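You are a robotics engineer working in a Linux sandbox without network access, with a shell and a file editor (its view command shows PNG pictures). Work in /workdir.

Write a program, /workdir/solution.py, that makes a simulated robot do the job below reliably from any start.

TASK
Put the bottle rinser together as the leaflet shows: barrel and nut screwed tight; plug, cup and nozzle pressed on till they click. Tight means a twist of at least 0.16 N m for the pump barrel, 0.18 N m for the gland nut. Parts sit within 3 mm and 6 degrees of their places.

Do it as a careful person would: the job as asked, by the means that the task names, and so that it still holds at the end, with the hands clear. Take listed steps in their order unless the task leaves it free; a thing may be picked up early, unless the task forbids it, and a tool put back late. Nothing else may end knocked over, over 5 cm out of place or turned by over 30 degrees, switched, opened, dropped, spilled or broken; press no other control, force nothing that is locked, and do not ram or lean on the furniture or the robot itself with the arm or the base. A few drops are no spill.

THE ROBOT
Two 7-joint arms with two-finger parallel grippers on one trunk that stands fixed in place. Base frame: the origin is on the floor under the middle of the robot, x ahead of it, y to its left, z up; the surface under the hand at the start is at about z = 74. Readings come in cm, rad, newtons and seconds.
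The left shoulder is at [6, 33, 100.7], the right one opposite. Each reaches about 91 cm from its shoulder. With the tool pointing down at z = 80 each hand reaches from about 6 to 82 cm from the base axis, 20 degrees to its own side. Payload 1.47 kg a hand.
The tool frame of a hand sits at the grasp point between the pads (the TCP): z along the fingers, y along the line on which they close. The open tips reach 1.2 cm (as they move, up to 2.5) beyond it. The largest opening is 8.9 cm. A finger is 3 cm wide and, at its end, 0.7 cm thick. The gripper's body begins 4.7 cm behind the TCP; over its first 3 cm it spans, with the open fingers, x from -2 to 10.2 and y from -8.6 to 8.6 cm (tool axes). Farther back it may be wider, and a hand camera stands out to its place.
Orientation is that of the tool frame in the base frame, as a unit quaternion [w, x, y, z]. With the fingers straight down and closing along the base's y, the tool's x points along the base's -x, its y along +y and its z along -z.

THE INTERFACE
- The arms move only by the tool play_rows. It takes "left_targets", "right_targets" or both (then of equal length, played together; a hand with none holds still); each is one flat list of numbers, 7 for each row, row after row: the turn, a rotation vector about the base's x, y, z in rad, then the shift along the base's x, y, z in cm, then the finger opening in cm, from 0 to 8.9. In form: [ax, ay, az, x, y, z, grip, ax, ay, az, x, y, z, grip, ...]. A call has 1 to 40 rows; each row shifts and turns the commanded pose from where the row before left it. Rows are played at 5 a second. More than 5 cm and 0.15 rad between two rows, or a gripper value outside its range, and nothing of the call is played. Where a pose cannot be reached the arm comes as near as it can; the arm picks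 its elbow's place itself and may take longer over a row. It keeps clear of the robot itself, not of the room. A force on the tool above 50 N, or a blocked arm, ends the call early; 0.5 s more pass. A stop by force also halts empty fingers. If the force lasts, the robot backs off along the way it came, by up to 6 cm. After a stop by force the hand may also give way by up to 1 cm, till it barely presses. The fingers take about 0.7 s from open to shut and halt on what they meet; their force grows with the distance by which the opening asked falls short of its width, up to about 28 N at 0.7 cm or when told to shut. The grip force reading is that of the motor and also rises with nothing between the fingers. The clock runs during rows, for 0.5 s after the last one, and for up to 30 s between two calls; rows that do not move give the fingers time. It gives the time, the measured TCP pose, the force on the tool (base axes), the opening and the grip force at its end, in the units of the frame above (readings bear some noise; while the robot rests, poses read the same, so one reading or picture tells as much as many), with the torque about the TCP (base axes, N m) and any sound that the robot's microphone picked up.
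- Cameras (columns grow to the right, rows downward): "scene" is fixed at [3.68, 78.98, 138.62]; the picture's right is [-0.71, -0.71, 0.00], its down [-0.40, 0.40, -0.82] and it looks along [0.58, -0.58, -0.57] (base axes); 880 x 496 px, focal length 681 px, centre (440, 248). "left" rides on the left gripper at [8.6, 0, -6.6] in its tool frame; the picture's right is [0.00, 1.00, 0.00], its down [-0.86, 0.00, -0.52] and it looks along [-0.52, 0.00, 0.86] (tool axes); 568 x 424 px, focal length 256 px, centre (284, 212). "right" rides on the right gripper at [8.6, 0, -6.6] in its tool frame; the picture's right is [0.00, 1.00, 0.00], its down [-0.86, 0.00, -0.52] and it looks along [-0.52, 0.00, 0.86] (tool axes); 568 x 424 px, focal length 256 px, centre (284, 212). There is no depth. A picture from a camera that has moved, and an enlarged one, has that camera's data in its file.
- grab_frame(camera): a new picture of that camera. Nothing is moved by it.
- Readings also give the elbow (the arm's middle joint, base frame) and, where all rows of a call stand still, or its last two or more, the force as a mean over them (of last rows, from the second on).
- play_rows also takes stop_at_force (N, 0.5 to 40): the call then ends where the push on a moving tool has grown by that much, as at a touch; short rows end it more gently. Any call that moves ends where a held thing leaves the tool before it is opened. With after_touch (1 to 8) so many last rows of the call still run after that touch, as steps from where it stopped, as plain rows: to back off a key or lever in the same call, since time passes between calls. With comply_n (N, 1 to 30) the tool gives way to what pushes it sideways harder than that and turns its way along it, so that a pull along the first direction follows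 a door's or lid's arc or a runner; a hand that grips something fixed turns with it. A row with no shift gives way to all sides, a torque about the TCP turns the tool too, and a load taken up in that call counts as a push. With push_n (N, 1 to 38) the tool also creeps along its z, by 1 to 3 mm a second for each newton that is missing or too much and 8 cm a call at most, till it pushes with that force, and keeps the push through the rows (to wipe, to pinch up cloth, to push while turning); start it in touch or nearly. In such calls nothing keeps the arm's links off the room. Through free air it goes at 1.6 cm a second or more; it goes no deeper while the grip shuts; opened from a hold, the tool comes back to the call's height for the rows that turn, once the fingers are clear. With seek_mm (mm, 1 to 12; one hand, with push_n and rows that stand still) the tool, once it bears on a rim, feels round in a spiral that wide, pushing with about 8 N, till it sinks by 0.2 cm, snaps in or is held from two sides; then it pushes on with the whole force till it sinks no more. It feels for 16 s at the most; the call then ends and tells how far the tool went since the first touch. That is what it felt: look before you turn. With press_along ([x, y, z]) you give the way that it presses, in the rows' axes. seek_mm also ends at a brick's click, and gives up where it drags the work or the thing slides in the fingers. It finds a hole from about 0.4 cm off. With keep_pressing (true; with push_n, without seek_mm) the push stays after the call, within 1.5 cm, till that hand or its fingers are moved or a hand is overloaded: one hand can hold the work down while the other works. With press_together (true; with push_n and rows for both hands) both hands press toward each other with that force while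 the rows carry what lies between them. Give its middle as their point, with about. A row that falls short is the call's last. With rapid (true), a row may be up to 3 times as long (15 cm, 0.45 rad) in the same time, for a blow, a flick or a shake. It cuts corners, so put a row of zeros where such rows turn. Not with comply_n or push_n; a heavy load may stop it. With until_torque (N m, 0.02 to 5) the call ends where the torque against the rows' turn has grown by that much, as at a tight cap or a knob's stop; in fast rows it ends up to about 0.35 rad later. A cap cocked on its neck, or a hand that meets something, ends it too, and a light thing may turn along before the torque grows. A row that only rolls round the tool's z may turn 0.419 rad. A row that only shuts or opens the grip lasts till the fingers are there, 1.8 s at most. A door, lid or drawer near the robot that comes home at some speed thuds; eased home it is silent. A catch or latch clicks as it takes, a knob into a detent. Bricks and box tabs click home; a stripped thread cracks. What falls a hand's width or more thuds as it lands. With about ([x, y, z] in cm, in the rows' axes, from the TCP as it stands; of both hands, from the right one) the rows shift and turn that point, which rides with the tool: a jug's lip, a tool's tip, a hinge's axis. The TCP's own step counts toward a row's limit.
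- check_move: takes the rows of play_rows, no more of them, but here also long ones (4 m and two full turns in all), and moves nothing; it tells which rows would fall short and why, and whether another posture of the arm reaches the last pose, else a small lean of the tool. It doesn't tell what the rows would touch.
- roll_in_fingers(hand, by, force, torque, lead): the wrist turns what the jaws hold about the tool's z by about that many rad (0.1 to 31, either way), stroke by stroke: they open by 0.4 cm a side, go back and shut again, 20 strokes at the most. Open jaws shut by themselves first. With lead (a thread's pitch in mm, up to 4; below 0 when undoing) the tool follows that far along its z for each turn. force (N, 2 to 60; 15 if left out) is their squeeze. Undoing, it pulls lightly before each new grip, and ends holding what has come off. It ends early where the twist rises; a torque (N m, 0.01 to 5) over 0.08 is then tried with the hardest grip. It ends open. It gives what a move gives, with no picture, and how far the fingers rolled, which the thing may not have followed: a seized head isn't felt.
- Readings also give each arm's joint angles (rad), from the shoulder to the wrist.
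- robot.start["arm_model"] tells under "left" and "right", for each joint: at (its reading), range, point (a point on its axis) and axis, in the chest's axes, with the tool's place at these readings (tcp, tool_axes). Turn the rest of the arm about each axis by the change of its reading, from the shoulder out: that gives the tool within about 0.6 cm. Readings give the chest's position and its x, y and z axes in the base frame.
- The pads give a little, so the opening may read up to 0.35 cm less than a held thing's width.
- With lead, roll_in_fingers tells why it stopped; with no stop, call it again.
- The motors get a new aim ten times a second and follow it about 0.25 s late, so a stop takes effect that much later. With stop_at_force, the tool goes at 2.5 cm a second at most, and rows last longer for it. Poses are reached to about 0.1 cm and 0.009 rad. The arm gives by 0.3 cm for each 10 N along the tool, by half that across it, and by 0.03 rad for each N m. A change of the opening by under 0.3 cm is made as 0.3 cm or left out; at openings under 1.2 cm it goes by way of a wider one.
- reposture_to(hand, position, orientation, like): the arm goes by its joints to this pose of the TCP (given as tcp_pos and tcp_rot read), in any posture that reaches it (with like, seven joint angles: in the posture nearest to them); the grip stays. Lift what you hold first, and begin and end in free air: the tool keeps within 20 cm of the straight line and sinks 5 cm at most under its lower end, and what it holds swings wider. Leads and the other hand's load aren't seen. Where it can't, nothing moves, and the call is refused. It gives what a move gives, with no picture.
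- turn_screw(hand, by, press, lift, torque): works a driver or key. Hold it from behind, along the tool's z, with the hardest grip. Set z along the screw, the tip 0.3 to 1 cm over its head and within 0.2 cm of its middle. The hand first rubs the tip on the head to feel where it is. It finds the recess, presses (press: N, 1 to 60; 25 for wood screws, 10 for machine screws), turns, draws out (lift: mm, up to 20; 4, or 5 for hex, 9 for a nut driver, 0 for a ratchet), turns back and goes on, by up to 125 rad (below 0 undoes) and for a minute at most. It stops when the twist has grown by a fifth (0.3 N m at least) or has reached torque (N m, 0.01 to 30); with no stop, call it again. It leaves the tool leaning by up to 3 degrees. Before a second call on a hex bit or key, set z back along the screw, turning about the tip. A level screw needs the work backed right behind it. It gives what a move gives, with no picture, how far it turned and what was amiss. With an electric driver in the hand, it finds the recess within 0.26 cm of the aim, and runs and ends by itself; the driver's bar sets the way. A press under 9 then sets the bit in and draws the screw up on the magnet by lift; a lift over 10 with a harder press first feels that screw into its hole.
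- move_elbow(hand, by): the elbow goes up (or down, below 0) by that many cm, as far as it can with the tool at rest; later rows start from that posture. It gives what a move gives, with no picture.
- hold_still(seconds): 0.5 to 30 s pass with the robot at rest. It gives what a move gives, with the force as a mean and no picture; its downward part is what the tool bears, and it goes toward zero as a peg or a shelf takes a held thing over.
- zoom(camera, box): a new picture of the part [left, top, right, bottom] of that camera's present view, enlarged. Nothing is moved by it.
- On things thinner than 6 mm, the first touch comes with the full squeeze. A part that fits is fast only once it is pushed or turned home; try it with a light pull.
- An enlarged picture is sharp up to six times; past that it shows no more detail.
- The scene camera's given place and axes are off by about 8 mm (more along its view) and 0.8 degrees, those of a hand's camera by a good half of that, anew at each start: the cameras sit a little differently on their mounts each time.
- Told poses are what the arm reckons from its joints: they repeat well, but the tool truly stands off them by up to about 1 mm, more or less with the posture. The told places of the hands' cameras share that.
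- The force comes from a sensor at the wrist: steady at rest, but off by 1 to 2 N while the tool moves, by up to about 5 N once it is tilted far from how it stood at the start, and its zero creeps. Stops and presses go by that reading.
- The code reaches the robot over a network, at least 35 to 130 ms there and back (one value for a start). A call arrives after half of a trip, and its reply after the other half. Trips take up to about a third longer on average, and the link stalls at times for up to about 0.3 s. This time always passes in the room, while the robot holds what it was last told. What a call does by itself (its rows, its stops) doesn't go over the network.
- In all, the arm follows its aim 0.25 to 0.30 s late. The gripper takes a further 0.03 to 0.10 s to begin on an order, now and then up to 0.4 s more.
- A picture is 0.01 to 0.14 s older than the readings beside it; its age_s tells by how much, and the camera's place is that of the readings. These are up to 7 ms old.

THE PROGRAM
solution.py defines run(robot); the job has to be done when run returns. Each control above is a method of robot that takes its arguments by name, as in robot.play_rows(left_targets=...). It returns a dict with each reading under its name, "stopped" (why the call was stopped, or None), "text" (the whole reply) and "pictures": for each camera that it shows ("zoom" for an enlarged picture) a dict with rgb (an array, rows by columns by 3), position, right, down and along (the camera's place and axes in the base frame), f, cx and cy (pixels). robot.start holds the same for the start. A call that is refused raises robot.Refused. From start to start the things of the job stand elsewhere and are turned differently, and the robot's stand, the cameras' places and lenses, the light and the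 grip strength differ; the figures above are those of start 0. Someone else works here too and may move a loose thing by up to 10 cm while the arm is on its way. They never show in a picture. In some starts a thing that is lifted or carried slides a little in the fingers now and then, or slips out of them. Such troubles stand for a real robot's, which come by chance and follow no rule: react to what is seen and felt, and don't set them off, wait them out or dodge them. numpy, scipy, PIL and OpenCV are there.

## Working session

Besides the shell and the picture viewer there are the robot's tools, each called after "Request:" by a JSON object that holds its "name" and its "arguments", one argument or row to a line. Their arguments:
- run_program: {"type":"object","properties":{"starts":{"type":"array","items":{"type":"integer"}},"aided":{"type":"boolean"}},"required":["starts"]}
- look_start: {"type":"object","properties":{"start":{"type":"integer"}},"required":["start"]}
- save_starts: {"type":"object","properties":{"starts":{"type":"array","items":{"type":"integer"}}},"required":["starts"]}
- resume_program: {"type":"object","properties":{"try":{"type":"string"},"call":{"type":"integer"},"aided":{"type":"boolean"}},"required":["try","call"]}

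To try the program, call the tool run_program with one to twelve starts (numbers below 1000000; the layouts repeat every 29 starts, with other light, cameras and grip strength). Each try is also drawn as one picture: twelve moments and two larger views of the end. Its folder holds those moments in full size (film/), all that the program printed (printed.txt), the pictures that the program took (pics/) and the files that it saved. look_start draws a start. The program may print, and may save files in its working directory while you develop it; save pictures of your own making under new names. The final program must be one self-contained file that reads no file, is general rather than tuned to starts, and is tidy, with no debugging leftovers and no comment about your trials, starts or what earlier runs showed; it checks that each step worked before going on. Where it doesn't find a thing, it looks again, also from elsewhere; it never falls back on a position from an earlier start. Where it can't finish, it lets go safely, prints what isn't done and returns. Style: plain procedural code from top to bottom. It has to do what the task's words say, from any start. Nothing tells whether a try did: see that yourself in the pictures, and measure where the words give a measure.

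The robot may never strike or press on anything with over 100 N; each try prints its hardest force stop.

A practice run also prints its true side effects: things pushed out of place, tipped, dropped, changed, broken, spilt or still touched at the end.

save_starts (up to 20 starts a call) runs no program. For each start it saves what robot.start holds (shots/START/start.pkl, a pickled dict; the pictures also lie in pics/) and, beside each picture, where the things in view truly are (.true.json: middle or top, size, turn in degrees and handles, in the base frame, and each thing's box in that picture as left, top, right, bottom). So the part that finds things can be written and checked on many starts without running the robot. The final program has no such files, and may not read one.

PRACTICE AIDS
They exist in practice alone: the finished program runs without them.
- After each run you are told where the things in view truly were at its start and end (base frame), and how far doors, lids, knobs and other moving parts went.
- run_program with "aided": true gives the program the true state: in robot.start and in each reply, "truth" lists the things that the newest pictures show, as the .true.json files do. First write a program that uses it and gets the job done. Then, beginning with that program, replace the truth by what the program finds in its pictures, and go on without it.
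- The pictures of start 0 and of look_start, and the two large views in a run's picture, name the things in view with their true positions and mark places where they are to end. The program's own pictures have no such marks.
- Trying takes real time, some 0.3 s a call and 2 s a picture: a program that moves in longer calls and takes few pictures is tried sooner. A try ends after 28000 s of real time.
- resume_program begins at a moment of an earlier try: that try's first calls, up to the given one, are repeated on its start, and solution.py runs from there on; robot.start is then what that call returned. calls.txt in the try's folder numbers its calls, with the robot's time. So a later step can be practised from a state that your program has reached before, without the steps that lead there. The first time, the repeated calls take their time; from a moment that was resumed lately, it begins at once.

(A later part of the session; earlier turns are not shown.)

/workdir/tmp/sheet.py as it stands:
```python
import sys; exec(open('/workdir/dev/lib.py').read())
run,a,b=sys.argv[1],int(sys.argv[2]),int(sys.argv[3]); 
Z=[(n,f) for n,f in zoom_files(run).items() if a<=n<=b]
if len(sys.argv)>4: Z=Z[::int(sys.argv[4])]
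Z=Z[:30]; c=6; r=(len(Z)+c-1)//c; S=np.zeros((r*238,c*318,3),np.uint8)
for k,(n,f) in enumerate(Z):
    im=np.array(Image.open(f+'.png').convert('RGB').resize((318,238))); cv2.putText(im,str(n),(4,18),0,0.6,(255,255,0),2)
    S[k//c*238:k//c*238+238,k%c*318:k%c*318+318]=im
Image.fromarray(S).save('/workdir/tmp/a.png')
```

Request:
{"name": "run_program", "arguments": {
  "starts": [138,157,145,146,147,148,149,150,151,152,153,154]
}}

```text
start 138: the program ran to its end; ended at 1622 s after 1124 calls; force stops 0; side effects: none; picture: runs/070_start138/film.png
truly, at the start (base frame, cm): rinser bowl middle [59.4, 3.4, 77.0], turned 89.0 degrees; strainer ring middle [45.9, 29.2, 75.2], turned -112.0 degrees; seal ring middle [54.5, 19.0, 75.2], turned 115.0 degrees; valve ball middle [62.6, -21.7, 75.7], turned -129.0 degrees; spring middle [56.4, -24.5, 77.2], turned 119.0 degrees; plunger middle [73.5, -25.9, 79.7], turned 88.0 degrees; guide bush middle [46.7, -23.2, 75.2], turned 31.0 degrees; drip grid middle [67.6, 23.4, 76.2], turned -1.0 degrees; drain plug middle [58.2, -36.0, 76.2], turned 176.0 degrees; pump barrel middle [66.0, -29.0, 78.7], turned 26.0 degrees; gland nut middle [63.2, -16.3, 75.8], turned -143.0 degrees; bottle cup middle [66.7, -36.3, 76.8], turned -15.0 degrees; spray nozzle middle [57.7, -17.9, 76.3], turned 70.0 degrees; grid board middle [64.0, 26.5, 74.8], turned -90.0 degrees; pump board middle [63.5, -25.5, 75.2], turned -92.0 degrees
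truly, at the end (base frame, cm): rinser bowl middle [37.4, 0.3, 77.0], turned 51.0 degrees; strainer ring middle [37.4, 0.2, 76.0], turned 170.0 degrees; seal ring middle [37.5, 0.2, 75.6], turned 84.0 degrees; valve ball middle [37.5, 0.3, 77.5], turned -3.0 degrees; spring middle [37.5, 0.3, 79.4], turned 135.0 degrees; plunger middle [37.5, 0.4, 86.4], turned 95.0 degrees; guide bush middle [37.5, 0.3, 83.9], turned -152.0 degrees; drip grid middle [37.6, 0.2, 80.7], turned -109.0 degrees; drain plug middle [42.1, 3.0, 76.1], turned -144.0 degrees; pump barrel middle [37.4, 0.3, 79.7], turned 30.0 degrees; gland nut middle [37.4, 0.3, 83.3], turned -151.0 degrees; bottle cup middle [37.5, 0.4, 88.3], turned 41.0 degrees; spray nozzle middle [37.5, 0.4, 91.5], turned 96.0 degrees; muslin middle [35.0, -68.3, 75.9], its own corners [[25.5, -72.3, 74.1], [29.8, -65.0, 74.1], [40.3, -65.8, 74.1], [34.4, -75.4, 74.2]], 23% lying open; blue glass cloth middle [52.6, -70.7, 76.0], its own corners [[52.3, -71.0, 74.1], [57.0, -59.0, 75.8], [57.8, -63.5, 77.1], [42.7, -76.3, 74.1]], 22% lying open
the left hand was stopped: stopped in row 4 (left hand): the held thing left the tool; the commanded pose is now the measured one
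the strainer doesn't sit right
the plunger doesn't sit right
The rinser is together.

start 157: the program ran to its end; ended at 1680 s after 1092 calls; force stops 0; side effects: none; picture: runs/070_start157/film.png
truly, at the start (base frame, cm): rinser bowl middle [56.5, 17.7, 77.0], turned 179.0 degrees; strainer ring middle [48.5, 52.7, 75.8], turned 53.0 degrees; seal ring middle [55.3, 32.5, 75.2], turned -59.0 degrees; valve ball middle [59.4, -10.7, 75.7], turned 130.0 degrees; spring middle [47.0, -11.0, 75.0], turned -85.0 degrees; plunger middle [73.5, -9.0, 79.7], turned 90.0 degrees; guide bush middle [65.6, -6.1, 76.1], turned -17.0 degrees; drip grid middle [68.0, 48.9, 76.2], turned -95.0 degrees; drain plug middle [54.6, -5.1, 76.2], turned -60.0 degrees; pump barrel middle [72.7, -4.3, 78.7], turned -53.0 degrees; gland nut middle [61.2, -19.4, 75.8], turned -123.0 degrees; bottle cup middle [78.5, -18.2, 75.8], turned -44.0 degrees; spray nozzle middle [51.3, -16.7, 76.3], turned 86.0 degrees; grid board middle [64.0, 41.5, 74.8], turned -90.0 degrees; pump board middle [63.5, -9.0, 75.2], turned -90.0 degrees
truly, at the end (base frame, cm): rinser bowl middle [36.2, 8.3, 77.0], turned 140.0 degrees; strainer ring middle [36.2, 8.2, 76.0], turned -57.0 degrees; seal ring middle [36.3, 8.3, 75.6], turned -103.0 degrees; valve ball middle [36.2, 8.3, 77.5], turned 153.0 degrees; spring middle [36.2, 8.3, 79.4], turned -20.0 degrees; plunger middle [36.2, 8.4, 86.4], turned 159.0 degrees; guide bush middle [36.2, 8.3, 83.9], turned -27.0 degrees; drip grid middle [36.4, 8.3, 80.7], turned 119.0 degrees; drain plug middle [33.6, 13.1, 76.1], turned -90.0 degrees; pump barrel middle [36.2, 8.3, 79.7], turned 35.0 degrees; gland nut middle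 [36.2, 8.3, 83.3], turned -117.0 degrees; bottle cup middle [36.2, 8.4, 88.3], turned 0.0 degrees; spray nozzle middle [36.2, 8.4, 91.4], turned 126.0 degrees; muslin middle [35.0, -53.3, 75.9], its own corners [[25.5, -57.3, 74.1], [29.8, -50.0, 74.1], [40.3, -50.8, 74.1], [34.4, -60.4, 74.2]], 23% lying open; blue glass cloth middle [52.6, -55.7, 76.0], its own corners [[52.3, -56.0, 74.1], [57.0, -44.0, 75.8], [57.8, -48.5, 77.1], [42.7, -61.3, 74.1]], 22% lying open; grid board middle [64.0, 41.5, 74.8], turned -90.0 degrees
the left hand was stopped: stopped in row 2 (left hand): the held thing left the tool; the commanded pose is now the measured one
the strainer doesn't sit right
the right hand was stopped: stopped in row 4 (right hand): the held thing left the tool; the commanded pose is now the measured one
the plunger doesn't sit right
The rinser is together.

start 145: the program ran to its end; ended at 1255 s after 877 calls; force stops 0; side effects: none; picture: runs/070_start145/film.png
truly, at the start (base frame, cm): rinser bowl middle [59.6, 23.5, 77.0], turned -3.0 degrees; strainer ring middle [51.6, 49.1, 76.2], turned -166.0 degrees; seal ring middle [49.5, 39.2, 75.2], turned 151.0 degrees; valve ball middle [50.3, -6.5, 75.7], turned 16.0 degrees; spring middle [50.8, 1.6, 77.2], turned 90.0 degrees; plunger middle [72.9, -3.2, 79.7], turned 92.0 degrees; guide bush middle [50.4, 6.7, 76.1], turned 131.0 degrees; drip grid middle [66.2, 48.6, 76.2], turned 96.0 degrees; drain plug middle [49.4, -12.5, 76.2], turned 104.0 degrees; pump barrel middle [66.8, 9.0, 78.7], turned -173.0 degrees; gland nut middle [65.2, -18.5, 74.8], turned -101.0 degrees; bottle cup middle [75.4, -15.2, 76.8], turned -84.0 degrees; spray nozzle middle [59.9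, -20.1, 75.3], turned -49.0 degrees; pump board middle [62.9, -3.6, 75.2], turned -88.0 degrees
truly, at the end (base frame, cm): rinser bowl middle [34.5, -0.4, 77.0], turned -28.0 degrees; strainer ring middle [34.5, -0.5, 76.0], turned 96.0 degrees; seal ring middle [34.5, -0.5, 75.6], turned 112.0 degrees; valve ball middle [34.4, -0.5, 77.5], turned 10.0 degrees; spring middle [34.4, -0.4, 79.4], turned 60.0 degrees; plunger middle [34.5, -0.4, 86.4], turned 51.0 degrees; guide bush middle [34.5, -0.5, 83.9], turned 102.0 degrees; drip grid middle [34.5, -0.4, 80.7], turned 119.0 degrees; drain plug middle [38.0, -4.5, 76.1], turned -153.0 degrees; pump barrel middle [34.5, -0.4, 79.7], turned 126.0 degrees; gland nut middle [34.5, -0.4, 83.3], turned -140.0 degrees; bottle cup middle [34.5, -0.4, 88.3], turned -47.0 degrees; spray nozzle middle [34.5, -0.4, 91.4], turned 10.0 degrees; muslin middle [35.0, -48.3, 75.9], its own corners [[25.5, -52.3, 74.1], [29.8, -45.0, 74.1], [40.3, -45.9, 74.1], [34.4, -55.4, 74.2]], 23% lying open; blue glass cloth middle [52.5, -50.7, 76.0], its own corners [[52.3, -51.0, 74.1], [56.9, -39.0, 75.8], [57.7, -43.5, 77.1], [42.7, -56.3, 74.1]], 22% lying open; grid board middle [61.8, 48.1, 74.8], turned -84.0 degrees
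The rinser is together.

start 146: the program ran to its end; ended at 1482 s after 960 calls; force stops 0; side effects: none; picture: runs/070_start146/film.png
truly, at the start (base frame, cm): rinser bowl middle [68.4, 14.3, 77.0], turned -89.0 degrees; strainer ring middle [45.8, 46.2, 75.2], turned -173.0 degrees; seal ring middle [50.6, 35.6, 75.2], turned -99.0 degrees; valve ball middle [65.7, -5.9, 75.7], turned 95.0 degrees; spring middle [58.0, -13.6, 77.2], turned 60.0 degrees; plunger middle [73.5, -9.0, 79.7], turned 90.0 degrees; guide bush middle [60.1, -18.8, 76.1], turned 101.0 degrees; drip grid middle [64.0, 51.4, 76.2], turned -17.0 degrees; drain plug middle [59.4, -9.0, 76.2], turned 40.0 degrees; pump barrel middle [72.0, -2.8, 78.7], turned 148.0 degrees; gland nut middle [62.0, -25.3, 74.8], turned -148.0 degrees; bottle cup middle [72.8, -20.2, 76.8], turned -95.0 degrees; spray nozzle middle [57.9, -2.2, 76.3], turned -18.0 degrees; pump board middle [63.5, -9.0, 75.2], turned -90.0 degrees; muslin middle [35.0, -53.3, 75.9], its own corners [[25.5, -57.3, 74.1], [29.8, -50.0, 74.1], [40.3, -50.8, 74.1], [34.4, -60.4, 74.2]], 23% lying open
truly, at the end (base frame, cm): rinser bowl middle [34.4, 9.0, 77.0], turned -117.0 degrees; strainer ring middle [34.4, 9.0, 76.0], turned 89.0 degrees; seal ring middle [34.4, 9.1, 75.6], turned -135.0 degrees; valve ball middle [34.4, 9.0, 77.5], turned -88.0 degrees; spring middle [34.4, 9.0, 79.4], turned 71.0 degrees; plunger middle [34.4, 9.0, 86.4], turned 116.0 degrees; guide bush middle [34.4, 9.0, 83.9], turned 138.0 degrees; drip grid middle [34.4, 9.1, 80.7], turned -14.0 degrees; drain plug middle [30.3, 5.5, 76.0], turned 53.0 degrees; pump barrel middle [34.4, 9.0, 79.7], turned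 51.0 degrees; gland nut middle [34.4, 9.0, 83.3], turned -127.0 degrees; bottle cup middle [34.4, 9.0, 88.3], turned -37.0 degrees; spray nozzle middle [34.4, 9.1, 91.5], turned 0.0 degrees; muslin middle [35.0, -53.3, 75.9], its own corners [[25.5, -57.3, 74.1], [29.8, -50.0, 74.1], [40.3, -50.8, 74.1], [34.4, -60.4, 74.2]], 23% lying open; blue glass cloth middle [52.6, -55.7, 76.0], its own corners [[52.3, -56.0, 74.1], [57.0, -44.0, 75.8], [57.8, -48.5, 77.1], [42.7, -61.3, 74.1]], 22% lying open; grid board middle [64.0, 41.5, 74.8], turned -90.0 degrees
The rinser is together.

start 147: the program ran to its end; ended at 1336 s after 941 calls; force stops 0; side effects: none; picture: runs/070_start147/film.png
truly, at the start (base frame, cm): rinser bowl middle [64.0, 6.6, 77.0], turned -2.0 degrees; strainer ring middle [42.9, 37.5, 75.7], turned -111.0 degrees; seal ring middle [51.3, 28.1, 75.2], turned 173.0 degrees; valve ball middle [56.5, -10.7, 75.7], turned 95.0 degrees; spring middle [61.1, -21.4, 77.2], turned -90.0 degrees; plunger middle [73.5, -19.0, 79.7], turned 90.0 degrees; guide bush middle [53.1, -36.0, 75.1], turned 170.0 degrees; drip grid middle [63.9, 29.1, 76.2], turned 87.0 degrees; drain plug middle [46.9, -16.6, 74.9], turned 108.0 degrees; pump barrel middle [69.4, -8.3, 78.7], turned 121.0 degrees; gland nut middle [54.0, -27.9, 75.9], turned 92.0 degrees; bottle cup middle [67.4, -27.2, 76.8], turned -91.0 degrees; spray nozzle middle [65.2, -35.5, 75.3], turned 155.0 degrees; pump board middle [63.5, -19.0, 75.2], turned -90.0 degrees; grid board middle [59.4, 29.3, 74.8], turned -93.0 degrees; blue glass cloth middle [52.6, -65.7, 76.0], its own corners [[52.3, -66.0, 74.1], [57.0, -54.0, 75.8], [57.8, -58.5, 77.1], [42.7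, -71.3, 74.1]], 22% lying open
truly, at the end (base frame, cm): rinser bowl middle [37.5, 0.3, 77.0], turned -93.0 degrees; strainer ring middle [37.4, 0.4, 76.0], turned 101.0 degrees; seal ring middle [37.5, 0.4, 75.6], turned 77.0 degrees; valve ball middle [37.4, 0.3, 77.5], turned 143.0 degrees; spring middle [37.5, 0.4, 79.4], turned -95.0 degrees; plunger middle [37.6, 0.4, 86.4], turned 99.0 degrees; drip grid middle [37.4, 0.3, 80.7], turned -15.0 degrees; drain plug middle [35.2, -4.5, 76.0], turned 131.0 degrees; pump barrel middle [37.5, 0.3, 79.7], turned 75.0 degrees; gland nut middle [37.5, 0.3, 83.3], turned 120.0 degrees; bottle cup middle [37.6, 0.4, 88.3], turned -34.0 degrees; spray nozzle middle [37.6, 0.4, 91.4], turned -154.0 degrees; muslin middle [35.0, -63.3, 75.9], its own corners [[25.5, -67.3, 74.1], [29.8, -60.0, 74.1], [40.3, -60.8, 74.1], [34.4, -70.4, 74.2]], 23% lying open; blue glass cloth middle [52.6, -65.7, 76.0], its own corners [[52.3, -66.0, 74.1], [57.0, -54.0, 75.8], [57.8, -58.5, 77.1], [42.7, -71.3, 74.1]], 22% lying open; grid board middle [59.4, 29.3, 74.8], turned -93.0 degrees
the right arm finds no way to a good posture
the plug is no longer where it was
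The rinser is together.

start 148: the program ran to its end; ended at 1415 s after 897 calls; force stops 0; side effects: none; picture: runs/070_start148/film.png
truly, at the start (base frame, cm): rinser bowl middle [64.7, 12.3, 77.0], turned 89.0 degrees; strainer ring middle [48.8, 38.3, 76.0], turned -164.0 degrees; seal ring middle [55.9, 48.3, 74.9], turned 104.0 degrees; valve ball middle [64.8, -17.1, 75.7], turned -144.0 degrees; spring middle [50.9, -30.2, 76.2], turned 72.0 degrees; plunger middle [73.5, -14.0, 79.7], turned 90.0 degrees; guide bush middle [64.1, -3.4, 76.1], turned 110.0 degrees; drip grid middle [68.5, 36.5, 76.2], turned 90.0 degrees; drain plug middle [56.3, -4.6, 76.2], turned -129.0 degrees; pump barrel middle [81.0, 2.9, 75.7], turned -2.0 degrees; gland nut middle [58.3, -27.4, 75.5], turned 18.0 degrees; bottle cup middle [80.8, -22.3, 75.8], turned 143.0 degrees; spray nozzle middle [53.5, -10.7, 76.3], turned 50.0 degrees; pump board middle [63.5, -14.0, 75.2], turned -90.0 degrees; grid board middle [64.0, 36.5, 74.8], turned -90.0 degrees
truly, at the end (base frame, cm): rinser bowl middle [34.6, 3.3, 77.0], turned 34.0 degrees; strainer ring middle [34.7, 3.2, 76.0], turned 81.0 degrees; seal ring middle [34.6, 3.4, 75.6], turned 33.0 degrees; valve ball middle [34.7, 3.3, 77.5], turned -83.0 degrees; spring middle [34.7, 3.3, 79.4], turned 98.0 degrees; plunger middle [34.7, 3.3, 86.4], turned 100.0 degrees; guide bush middle [34.7, 3.2, 83.9], turned 105.0 degrees; drip grid middle [34.7, 3.3, 80.7], turned -33.0 degrees; drain plug middle [39.9, 4.4, 76.0], turned 104.0 degrees; pump barrel middle [34.6, 3.3, 79.7], turned 88.0 degrees; gland nut middle [34.6, 3.3, 83.3], turned 90.0 degrees; bottle cup middle [34.7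, 3.3, 88.3], turned 74.0 degrees; spray nozzle middle [34.7, 3.3, 91.4], turned 99.0 degrees; muslin middle [35.0, -58.3, 75.9], its own corners [[25.5, -62.3, 74.1], [29.8, -55.0, 74.1], [40.3, -55.8, 74.1], [34.4, -65.4, 74.2]], 23% lying open; blue glass cloth middle [52.6, -60.7, 76.0], its own corners [[52.3, -61.0, 74.1], [57.0, -49.0, 75.8], [57.8, -53.5, 77.1], [42.7, -66.3, 74.1]], 22% lying open; grid board middle [64.0, 36.5, 74.8], turned -90.0 degrees
The rinser is together.

start 149: the program ran to its end; ended at 1358 s after 915 calls; force stops 0; side effects: none; picture: runs/070_start149/film.png
truly, at the start (base frame, cm): rinser bowl middle [55.1, 4.3, 77.0], turned -93.0 degrees; strainer ring middle [48.4, 43.9, 75.7], turned 147.0 degrees; seal ring middle [50.4, 27.1, 75.2], turned -151.0 degrees; valve ball middle [50.2, -26.1, 75.7], turned -141.0 degrees; spring middle [50.6, -19.9, 77.2], turned 161.0 degrees; plunger middle [73.3, -19.8, 79.7], turned 91.0 degrees; guide bush middle [59.1, -8.9, 76.1], turned -23.0 degrees; drip grid middle [68.5, 31.5, 76.2], turned 90.0 degrees; drain plug middle [61.4, -14.9, 76.2], turned 11.0 degrees; pump barrel middle [76.1, -7.9, 78.7], turned -120.0 degrees; gland nut middle [56.9, -27.4, 75.8], turned -88.0 degrees; bottle cup middle [74.5, -30.8, 76.8], turned 54.0 degrees; spray nozzle middle [54.3, -16.2, 76.3], turned -96.0 degrees; pump board middle [63.3, -19.9, 75.2], turned -89.0 degrees
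truly, at the end (base frame, cm): rinser bowl middle [35.8, 1.7, 77.0], turned -128.0 degrees; strainer ring middle [35.8, 1.7, 76.0], turned 85.0 degrees; seal ring middle [35.8, 1.7, 75.6], turned 78.0 degrees; valve ball middle [35.8, 1.7, 77.5], turned -144.0 degrees; spring middle [35.8, 1.7, 79.4], turned 150.0 degrees; plunger middle [35.8, 1.8, 86.4], turned 96.0 degrees; guide bush middle [35.8, 1.8, 83.9], turned -44.0 degrees; drip grid middle [35.7, 1.9, 80.7], turned -12.0 degrees; drain plug middle [31.1, -1.0, 76.1], turned 37.0 degrees; pump barrel middle [35.8, 1.7, 79.7], turned -52.0 degrees; gland nut middle [35.8, 1.7, 83.3], turned -100.0 degrees; bottle cup middle [35.8, 1.8, 88.3], turned 113.0 degrees; spray nozzle middle [35.8, 1.8, 91.4], turned -64.0 degrees; muslin middle [35.0, -63.3, 75.9], its own corners [[25.5, -67.3, 74.1], [29.8, -60.0, 74.1], [40.3, -60.8, 74.1], [34.4, -70.4, 74.2]], 23% lying open; blue glass cloth middle [52.6, -65.7, 76.0], its own corners [[52.3, -66.0, 74.1], [57.0, -54.0, 75.8], [57.8, -58.5, 77.1], [42.7, -71.3, 74.1]], 22% lying open
the bush is no longer where it was
The rinser is together.

start 150: the program ran to its end; ended at 1320 s after 879 calls; force stops 0; side effects: none; picture: runs/070_start150/film.png
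truly, at the start (base frame, cm): rinser bowl middle [64.8, 18.3, 77.0], turned -91.0 degrees; strainer ring middle [46.9, 55.0, 75.2], turned -173.0 degrees; seal ring middle [55.5, 40.1, 75.2], turned -140.0 degrees; valve ball middle [50.3, -13.2, 75.7], turned 136.0 degrees; spring middle [58.8, -2.0, 77.2], turned -148.0 degrees; plunger middle [74.1, -8.7, 79.7], turned 90.0 degrees; guide bush middle [61.2, -9.4, 76.1], turned -13.0 degrees; drip grid middle [68.5, 42.5, 76.2], turned 89.0 degrees; drain plug middle [55.1, -10.4, 76.2], turned -24.0 degrees; pump barrel middle [52.1, 9.8, 75.7], turned -179.0 degrees; gland nut middle [64.2, -17.2, 75.8], turned 90.0 degrees; bottle cup middle [68.9, 0.6, 76.8], turned 72.0 degrees; spray nozzle middle [63.8, -23.7, 75.3], turned -164.0 degrees; pump board middle [64.1, -8.7, 75.2], turned -90.0 degrees; grid board middle [64.0, 42.6, 74.8], turned -91.0 degrees
truly, at the end (base frame, cm): rinser bowl middle [35.1, 0.5, 77.0], turned -138.0 degrees; strainer ring middle [35.1, 0.6, 76.0], turned 55.0 degrees; seal ring middle [35.1, 0.5, 75.6], turned 144.0 degrees; valve ball middle [35.0, 0.4, 77.5], turned 165.0 degrees; spring middle [35.0, 0.5, 79.5], turned -121.0 degrees; plunger middle [35.1, 0.5, 86.5], turned 109.0 degrees; guide bush middle [35.1, 0.5, 83.9], turned 11.0 degrees; drip grid middle [35.0, 0.6, 80.7], turned 112.0 degrees; drain plug middle [30.0, -1.4, 76.0], turned -24.0 degrees; pump barrel middle [35.1, 0.5, 79.7], turned -157.0 degrees; gland nut middle [35.1, 0.5, 83.3], turned 103.0 degrees; bottle cup middle [35.1, 0.5, 88.3], turned 51.0 degrees; spray nozzle middle [35.1, 0.5, 91.4], turned 177.0 degrees; muslin middle [35.0, -53.3, 75.9], its own corners [[25.5, -57.3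, 74.1], [29.8, -50.0, 74.1], [40.3, -50.8, 74.1], [34.4, -60.4, 74.2]], 23% lying open; blue glass cloth middle [52.6, -55.7, 76.0], its own corners [[52.3, -56.0, 74.1], [57.0, -44.0, 75.8], [57.8, -48.5, 77.1], [42.7, -61.3, 74.1]], 22% lying open; grid board middle [64.0, 42.6, 74.8], turned -91.0 degrees
The rinser is together.

start 151: the program ran to its end; ended at 1405 s after 968 calls; force stops 0; side effects: none; picture: runs/070_start151/film.png
truly, at the start (base frame, cm): rinser bowl middle [71.9, 7.5, 77.0], turned -87.0 degrees; strainer ring middle [54.4, 40.9, 76.2], turned -6.0 degrees; seal ring middle [67.4, 20.8, 74.9], turned -99.0 degrees; valve ball middle [63.1, -30.7, 75.7], turned -95.0 degrees; spring middle [58.7, -14.8, 77.2], turned 66.0 degrees; plunger middle [78.7, -19.6, 79.7], turned 87.0 degrees; guide bush middle [69.2, -14.8, 76.1], turned 91.0 degrees; drip grid middle [71.4, 36.6, 76.2], turned 158.0 degrees; drain plug middle [63.2, -26.9, 76.2], turned -150.0 degrees; pump barrel middle [65.6, -2.6, 75.7], turned -180.0 degrees; gland nut middle [54.7, -8.9, 75.6], turned -129.0 degrees; bottle cup middle [76.3, -29.2, 76.8], turned -138.0 degrees; spray nozzle middle [59.8, -23.1, 76.3], turned 100.0 degrees; pump board middle [68.7, -19.1, 75.2], turned -93.0 degrees; grid board middle [67.4, 33.0, 74.8], turned -100.0 degrees; muslin middle [40.0, -63.3, 75.9], its own corners [[30.5, -67.3, 74.1], [34.8, -60.0, 74.1], [45.3, -60.8, 74.1], [39.4, -70.4, 74.2]], 23% lying open
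truly, at the end (base frame, cm): rinser bowl middle [36.4, 0.5, 77.0], turned -122.0 degrees; strainer ring middle [36.5, 0.6, 76.0], turned -111.0 degrees; seal ring middle [36.5, 0.5, 75.6], turned -121.0 degrees; valve ball middle [36.5, 0.6, 77.5], turned -58.0 degrees; spring middle [36.5, 0.6, 79.4], turned 99.0 degrees; plunger middle [36.5, 0.5, 86.4], turned 119.0 degrees; guide bush middle [36.4, 0.5, 83.9], turned 106.0 degrees; drip grid middle [36.4, 0.5, 80.7], turned -8.0 degrees; drain plug middle [32.1, -2.7, 76.0], turned -110.0 degrees; pump barrel middle [36.4, 0.5, 79.7], turned -126.0 degrees; gland nut middle [36.4, 0.5, 83.3], turned 175.0 degrees; bottle cup middle [36.5, 0.5, 88.3], turned -80.0 degrees; spray nozzle middle [36.5, 0.6, 91.4], turned 153.0 degrees; muslin middle [40.0, -63.3, 75.9], its own corners [[30.5, -67.3, 74.1], [34.8, -60.0, 74.1], [45.3, -60.8, 74.1], [39.4, -70.4, 74.2]], 23% lying open; blue glass cloth middle [57.6, -65.7, 76.0], its own corners [[57.3, -66.0, 74.1], [62.0, -54.0, 75.8], [62.8, -58.5, 77.1], [47.7, -71.3, 74.1]], 22% lying open
the nut won't go in
The rinser is together.

start 152: the program ran to its end; ended at 1413 s after 935 calls; force stops 0; side effects: none; picture: runs/070_start152/film.png
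truly, at the start (base frame, cm): rinser bowl middle [66.4, 16.5, 77.0], turned -4.0 degrees; strainer ring middle [50.1, 39.9, 75.2], turned -14.0 degrees; seal ring middle [62.7, 30.6, 75.0], turned -153.0 degrees; valve ball middle [56.6, -1.4, 75.7], turned 18.0 degrees; spring middle [65.9, -25.0, 76.2], turned 17.0 degrees; plunger middle [78.5, -9.0, 79.7], turned 90.0 degrees; guide bush middle [53.4, -18.7, 75.5], turned 100.0 degrees; drip grid middle [69.6, 45.3, 76.2], turned -89.0 degrees; drain plug middle [61.8, -12.5, 76.2], turned 103.0 degrees; pump barrel middle [75.9, 0.1, 78.7], turned 169.0 degrees; gland nut middle [65.9, 0.1, 75.8], turned 79.0 degrees; bottle cup middle [76.4, -17.5, 76.8], turned -45.0 degrees; spray nozzle middle [63.4, -7.2, 76.3], turned 27.0 degrees
truly, at the end (base frame, cm): rinser bowl middle [37.0, 0.0, 77.0], turned -42.0 degrees; strainer ring middle [37.1, 0.1, 76.0], turned -113.0 degrees; seal ring middle [37.1, 0.1, 75.6], turned 167.0 degrees; valve ball middle [37.0, 0.0, 77.5], turned 97.0 degrees; spring middle [37.1, 0.1, 79.4], turned 48.0 degrees; plunger middle [37.0, 0.0, 86.4], turned 107.0 degrees; guide bush middle [37.0, 0.0, 83.9], turned 63.0 degrees; drip grid middle [37.0, 0.2, 80.7], turned -76.0 degrees; drain plug middle [39.4, -4.8, 76.1], turned -163.0 degrees; pump barrel middle [37.0, 0.0, 79.7], turned 165.0 degrees; gland nut middle [37.0, 0.0, 83.3], turned 53.0 degrees; bottle cup middle [37.0, 0.0, 88.3], turned -3.0 degrees; spray nozzle middle [37.0, 0.0, 91.4], turned 44.0 degrees; muslin middle [40.0, -53.3, 75.9], its own corners [[30.5, -57.3, 74.1], [34.8, -50.0, 74.1], [45.3, -50.8, 74.1], [39.4, -60.4, 74.2]], 23% lying open; blue glass cloth middle [57.6, -55.7, 76.0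], its own corners [[57.3, -56.0, 74.1], [62.0, -44.0, 75.8], [62.8, -48.5, 77.1], [47.7, -61.3, 74.1]], 22% lying open
the nut is no longer where it was
The rinser is together.

start 153: the program ran to its end; ended at 320 s after 228 calls; force stops 0; side effects: none; picture: runs/070_start153/film.png
truly, at the start (base frame, cm): rinser bowl middle [69.0, 19.4, 77.0], turned 86.0 degrees; strainer ring middle [43.5, 51.3, 75.2], turned 67.0 degrees; seal ring middle [48.7, 43.3, 74.9], turned 100.0 degrees; valve ball middle [50.7, -10.4, 75.7], turned -87.0 degrees; spring middle [47.2, 6.2, 75.0], turned 94.0 degrees; plunger middle [73.5, -4.0, 79.7], turned 90.0 degrees; guide bush middle [53.0, -19.0, 75.1], turned -19.0 degrees; drip grid middle [64.1, 42.6, 76.2], turned 87.0 degrees; drain plug middle [59.3, 6.7, 76.2], turned -4.0 degrees; pump barrel middle [68.9, 4.8, 78.7], turned 11.0 degrees; gland nut middle [57.5, 1.0, 75.8], turned -21.0 degrees; bottle cup middle [66.5, -14.2, 76.8], turned -57.0 degrees; spray nozzle middle [64.9, -4.6, 76.3], turned -6.0 degrees; pump board middle [63.5, -4.0, 75.2], turned -90.0 degrees; grid board middle [64.0, 46.5, 74.8], turned -90.0 degrees
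truly, at the end (base frame, cm): rinser bowl middle [58.3, 10.0, 78.5], turned 77.0 degrees; strainer ring middle [43.5, 51.3, 75.2], turned 67.0 degrees; seal ring middle [48.7, 43.3, 74.9], turned 100.0 degrees; valve ball middle [50.7, -10.4, 75.7], turned -87.0 degrees; spring middle [47.2, 6.2, 75.0], turned 94.0 degrees; plunger middle [73.5, -4.0, 79.7], turned 90.0 degrees; guide bush middle [53.0, -19.0, 75.1], turned -19.0 degrees; drip grid middle [64.1, 42.6, 76.2], turned 87.0 degrees; drain plug middle [60.4, 5.7, 75.9], turned -63.0 degrees; pump barrel middle [68.9, 4.8, 78.7], turned 11.0 degrees; gland nut middle [57.4, 0.8, 75.8], turned -17.0 degrees; bottle cup middle [66.5, -14.2, 76.8], turned -57.0 degrees; spray nozzle middle [64.9, -4.6, 76.3], turned -6.0 degrees; muslin middle [35.0, -48.3, 75.9], its own corners [[25.5, -52.3, 74.1], [29.8, -45.0, 74.1], [40.3, -45.8, 74.1], [34.4, -55.4, 74.2]], 23% lying open; blue glass cloth middle [52.6, -50.7, 76.0], its own corners [[52.3, -51.0, 74.1], [57.0, -39.0, 75.8], [57.8, -43.5, 77.1], [42.7, -56.3, 74.1]], 22% lying open; grid board middle [64.0, 46.5, 74.8], turned -90.0 degrees
the left hand was stopped: stopped in row 7 (left hand): the held thing left the tool; the commanded pose is now the measured one
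the bowl is nowhere to be seen
Not fitted: bowl, strainer, plug, seal, barrel, ball, spring, plunger, bush, nut, grid, cup, nozzle

start 154: the program ran to its end; ended at 1284 s after 888 calls; force stops 0; side effects: none; picture: runs/070_start154/film.png
truly, at the start (base frame, cm): rinser bowl middle [65.2, 21.9, 77.0], turned 178.0 degrees; strainer ring middle [53.9, 58.1, 76.2], turned 9.0 degrees; seal ring middle [48.6, 39.9, 75.0], turned 15.0 degrees; valve ball middle [53.2, 0.8, 75.7], turned 69.0 degrees; spring middle [63.7, -14.9, 77.2], turned -22.0 degrees; plunger middle [73.5, -4.0, 79.7], turned 90.0 degrees; guide bush middle [58.7, 3.2, 76.1], turned 34.0 degrees; drip grid middle [67.7, 48.2, 76.2], turned 93.0 degrees; drain plug middle [49.9, -3.5, 76.2], turned 58.0 degrees; pump barrel middle [70.7, 1.9, 78.7], turned 17.0 degrees; gland nut middle [53.4, -19.8, 74.8], turned 144.0 degrees; bottle cup middle [70.3, -20.1, 75.8], turned -47.0 degrees; spray nozzle middle [60.2, -19.7, 75.3], turned -129.0 degrees; pump board middle [63.5, -4.0, 75.2], turned -90.0 degrees
truly, at the end (base frame, cm): rinser bowl middle [35.3, 0.9, 77.0], turned 146.0 degrees; strainer ring middle [35.3, 0.9, 76.0], turned -109.0 degrees; seal ring middle [35.2, 0.9, 75.6], turned -26.0 degrees; valve ball middle [35.3, 1.0, 77.5], turned 57.0 degrees; spring middle [35.3, 0.9, 79.4], turned 0.0 degrees; plunger middle [35.3, 1.0, 86.4], turned 100.0 degrees; guide bush middle [35.3, 0.9, 83.9], turned 22.0 degrees; drip grid middle [35.2, 0.8, 80.7], turned 108.0 degrees; drain plug middle [32.3, 5.4, 76.1], turned 45.0 degrees; pump barrel middle [35.3, 0.9, 79.7], turned -40.0 degrees; gland nut middle [35.3, 0.9, 83.3], turned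 134.0 degrees; bottle cup middle [35.3, 1.0, 88.3], turned -54.0 degrees; spray nozzle middle [35.3, 1.0, 91.4], turned -95.0 degrees; muslin middle [35.0, -48.3, 75.9], its own corners [[25.5, -52.3, 74.1], [29.8, -45.0, 74.1], [40.3, -45.9, 74.1], [34.4, -55.4, 74.2]], 23% lying open; blue glass cloth middle [52.5, -50.7, 76.0], its own corners [[52.3, -51.0, 74.1], [56.9, -39.0, 75.8], [57.7, -43.5, 77.1], [42.7, -56.3, 74.1]], 22% lying open; grid board middle [63.3, 48.0, 74.8], turned -87.0 degrees
The rinser is together.
```

```bash
cd /workdir; cp tmp/cand_070.py solution.py; cut -c1-220 runs/070_start153/log.txt | head -40; for r in 060_start126 067_start116 068_start117 068_start122 069_start136 069_start143 069_start157 070_start145 070_start153 070_start138; do echo "$r calls $(wc -l < runs/$r/calls.txt) $(stat -c %y runs/$r/solution.py | cut -c12-19) first $(ls -tr runs/$r/pics | head -1 | xargs -I{} stat -c %y runs/$r/pics/{} | cut -c12-19) end $(stat -c %y runs/$r/film.png | cut -c12-19)"; done; stat -c '%y %n' tmp/cand_06*.py; python3 tmp/sheet.py 070_start153 55 135; grep -h "tighten" runs/070_*/log.txt | awk '{printf "%s ",$4}'
```

```text
[0s #0] == get_ready cpu 0
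[2s #1]        reposture_to left {} [27.97 42.05 99.98] 
[4s #2]        reposture_to right {} [28.00 -42.02 99.97] 
[52s #46]   calib right [0.34 -0.04 0.03 -0.55 -0.15 0.37] agree [0.62 0.61 0.62 0.57]
[52s #46]     bowl [68.99 19.48 74.00] t0.0
[83s #60]   calib left [-0.18 -0.09 -0.07 -0.53 0.31 0.93] agree [0.62 0.57 0.75 0.63]
[83s #60]     bowl [69.08 19.35 74.00] t0.0
[83s #60]   parts 13s bowl[69 19] grid[64 42] cup[66 -14] bush[53 -19] strainer[44 51] barrel[69 5] nut[58 1] seal[49 43] nozzle[65 -5] plug[59 7] plunger[74 -4] spring[47 6] ball[51 -10] missing []
[83s #60] == set_up_bowl bowl cpu 19
[106s #66]   look bowl [69.08 19.36 74.00] t0.0 scores [0.82]
[106s #66]   take bowl left pitch -0.00 lean 0 roll 0 clear 0.60 [0.00 0.00 4.10]
[119s #75]     held bowl gap 2.17 27.7 moved [0.00 0.00 0.00] 0.0deg agree []
[122s #77]        play_rows left {} [54.81 8.77 87.24] stopped in row 7 (left hand): the held thing left the tool
[122s #77] !! the left hand was stopped: stopped in row 7 (left hand): the held thing left the tool; the commanded pose is now the measured one
[124s #78]   fell bowl [54.72 8.65 83.04] t1.9 loose
[140s #92]   look bowl None scores [0.26]
[166s #123]   parts 15s bowl[58 10] cup[67 -14] grid[64 42] bush[53 -19] strainer[44 51] seal[49 43] barrel[69 5] nozzle[65 -5] nut[57 1] spring[47 6] plunger[73 -4] plug[69 38] ball[51 -10] missing []
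[199s #136]   look bowl None scores [0.27]
[224s #167]   parts 12s bowl[58 10] cup[67 -14] grid[64 42] bush[53 -19] strainer[44 51] seal[49 43] barrel[69 5] nozzle[65 -5] plunger[74 -4] nut[57 1] spring[47 6] plug[70 5] ball[51 -10] missing []
[256s #180]   look bowl None scores [0.27]
[280s #211]   parts 13s bowl[58 10] grid[64 43] cup[67 -14] strainer[44 51] bush[53 -19] seal[49 43] barrel[69 5] nozzle[65 -5] plunger[74 -4] nut[57 1] spring[47 6] plug[63 46] ball[51 -10] missing []
[313s #224]   look bowl None scores [0.26]
[313s #224] !! the bowl is nowhere to be seen
[316s #227] == park left cpu 62
[320s #228] !! Not fitted: bowl, strainer, plug, seal, barrel, ball, spring, plunger, bush, nut, grid, cup, nozzle
[320s #228] END cpu 63
060_start126 calls 919 03:36:15 first 00:00:00 end 00:00:00
067_start116 calls 855 05:08:11 first 00:00:00 end 00:00:00
068_start117 calls 827 06:00:40 first 00:00:00 end 00:00:00
068_start122 calls 723 06:00:41 first 00:00:00 end 00:00:00
069_start136 calls 839 07:04:42 first 00:00:00 end 00:00:00
069_start143 calls 1089 07:02:49 first 00:00:00 end 00:00:00
069_start157 calls 806 07:03:34 first 00:00:00 end 00:00:00
070_start145 calls 877 08:06:32 first 00:00:00 end 00:00:00
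070_start153 calls 228 08:06:36 first 00:00:00 end 00:00:00
070_start138 calls 1124 08:05:31 first 00:00:00 end 00:00:00
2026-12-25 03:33:57.671658958 +0000 tmp/cand_060.py
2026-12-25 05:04:54.556175823 +0000 tmp/cand_067.py
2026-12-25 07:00:58.117787627 +0000 tmp/cand_069.py
0.28 0.03 0.09 0.24 0.27 0.25 0.28 0.25 0.27 0.22 0.28 0.25 0.04 0.23 0.25 0.28 0.25 0.27 0.23 0.30 0.25 0.27 0.28 0.27 0.25 
```

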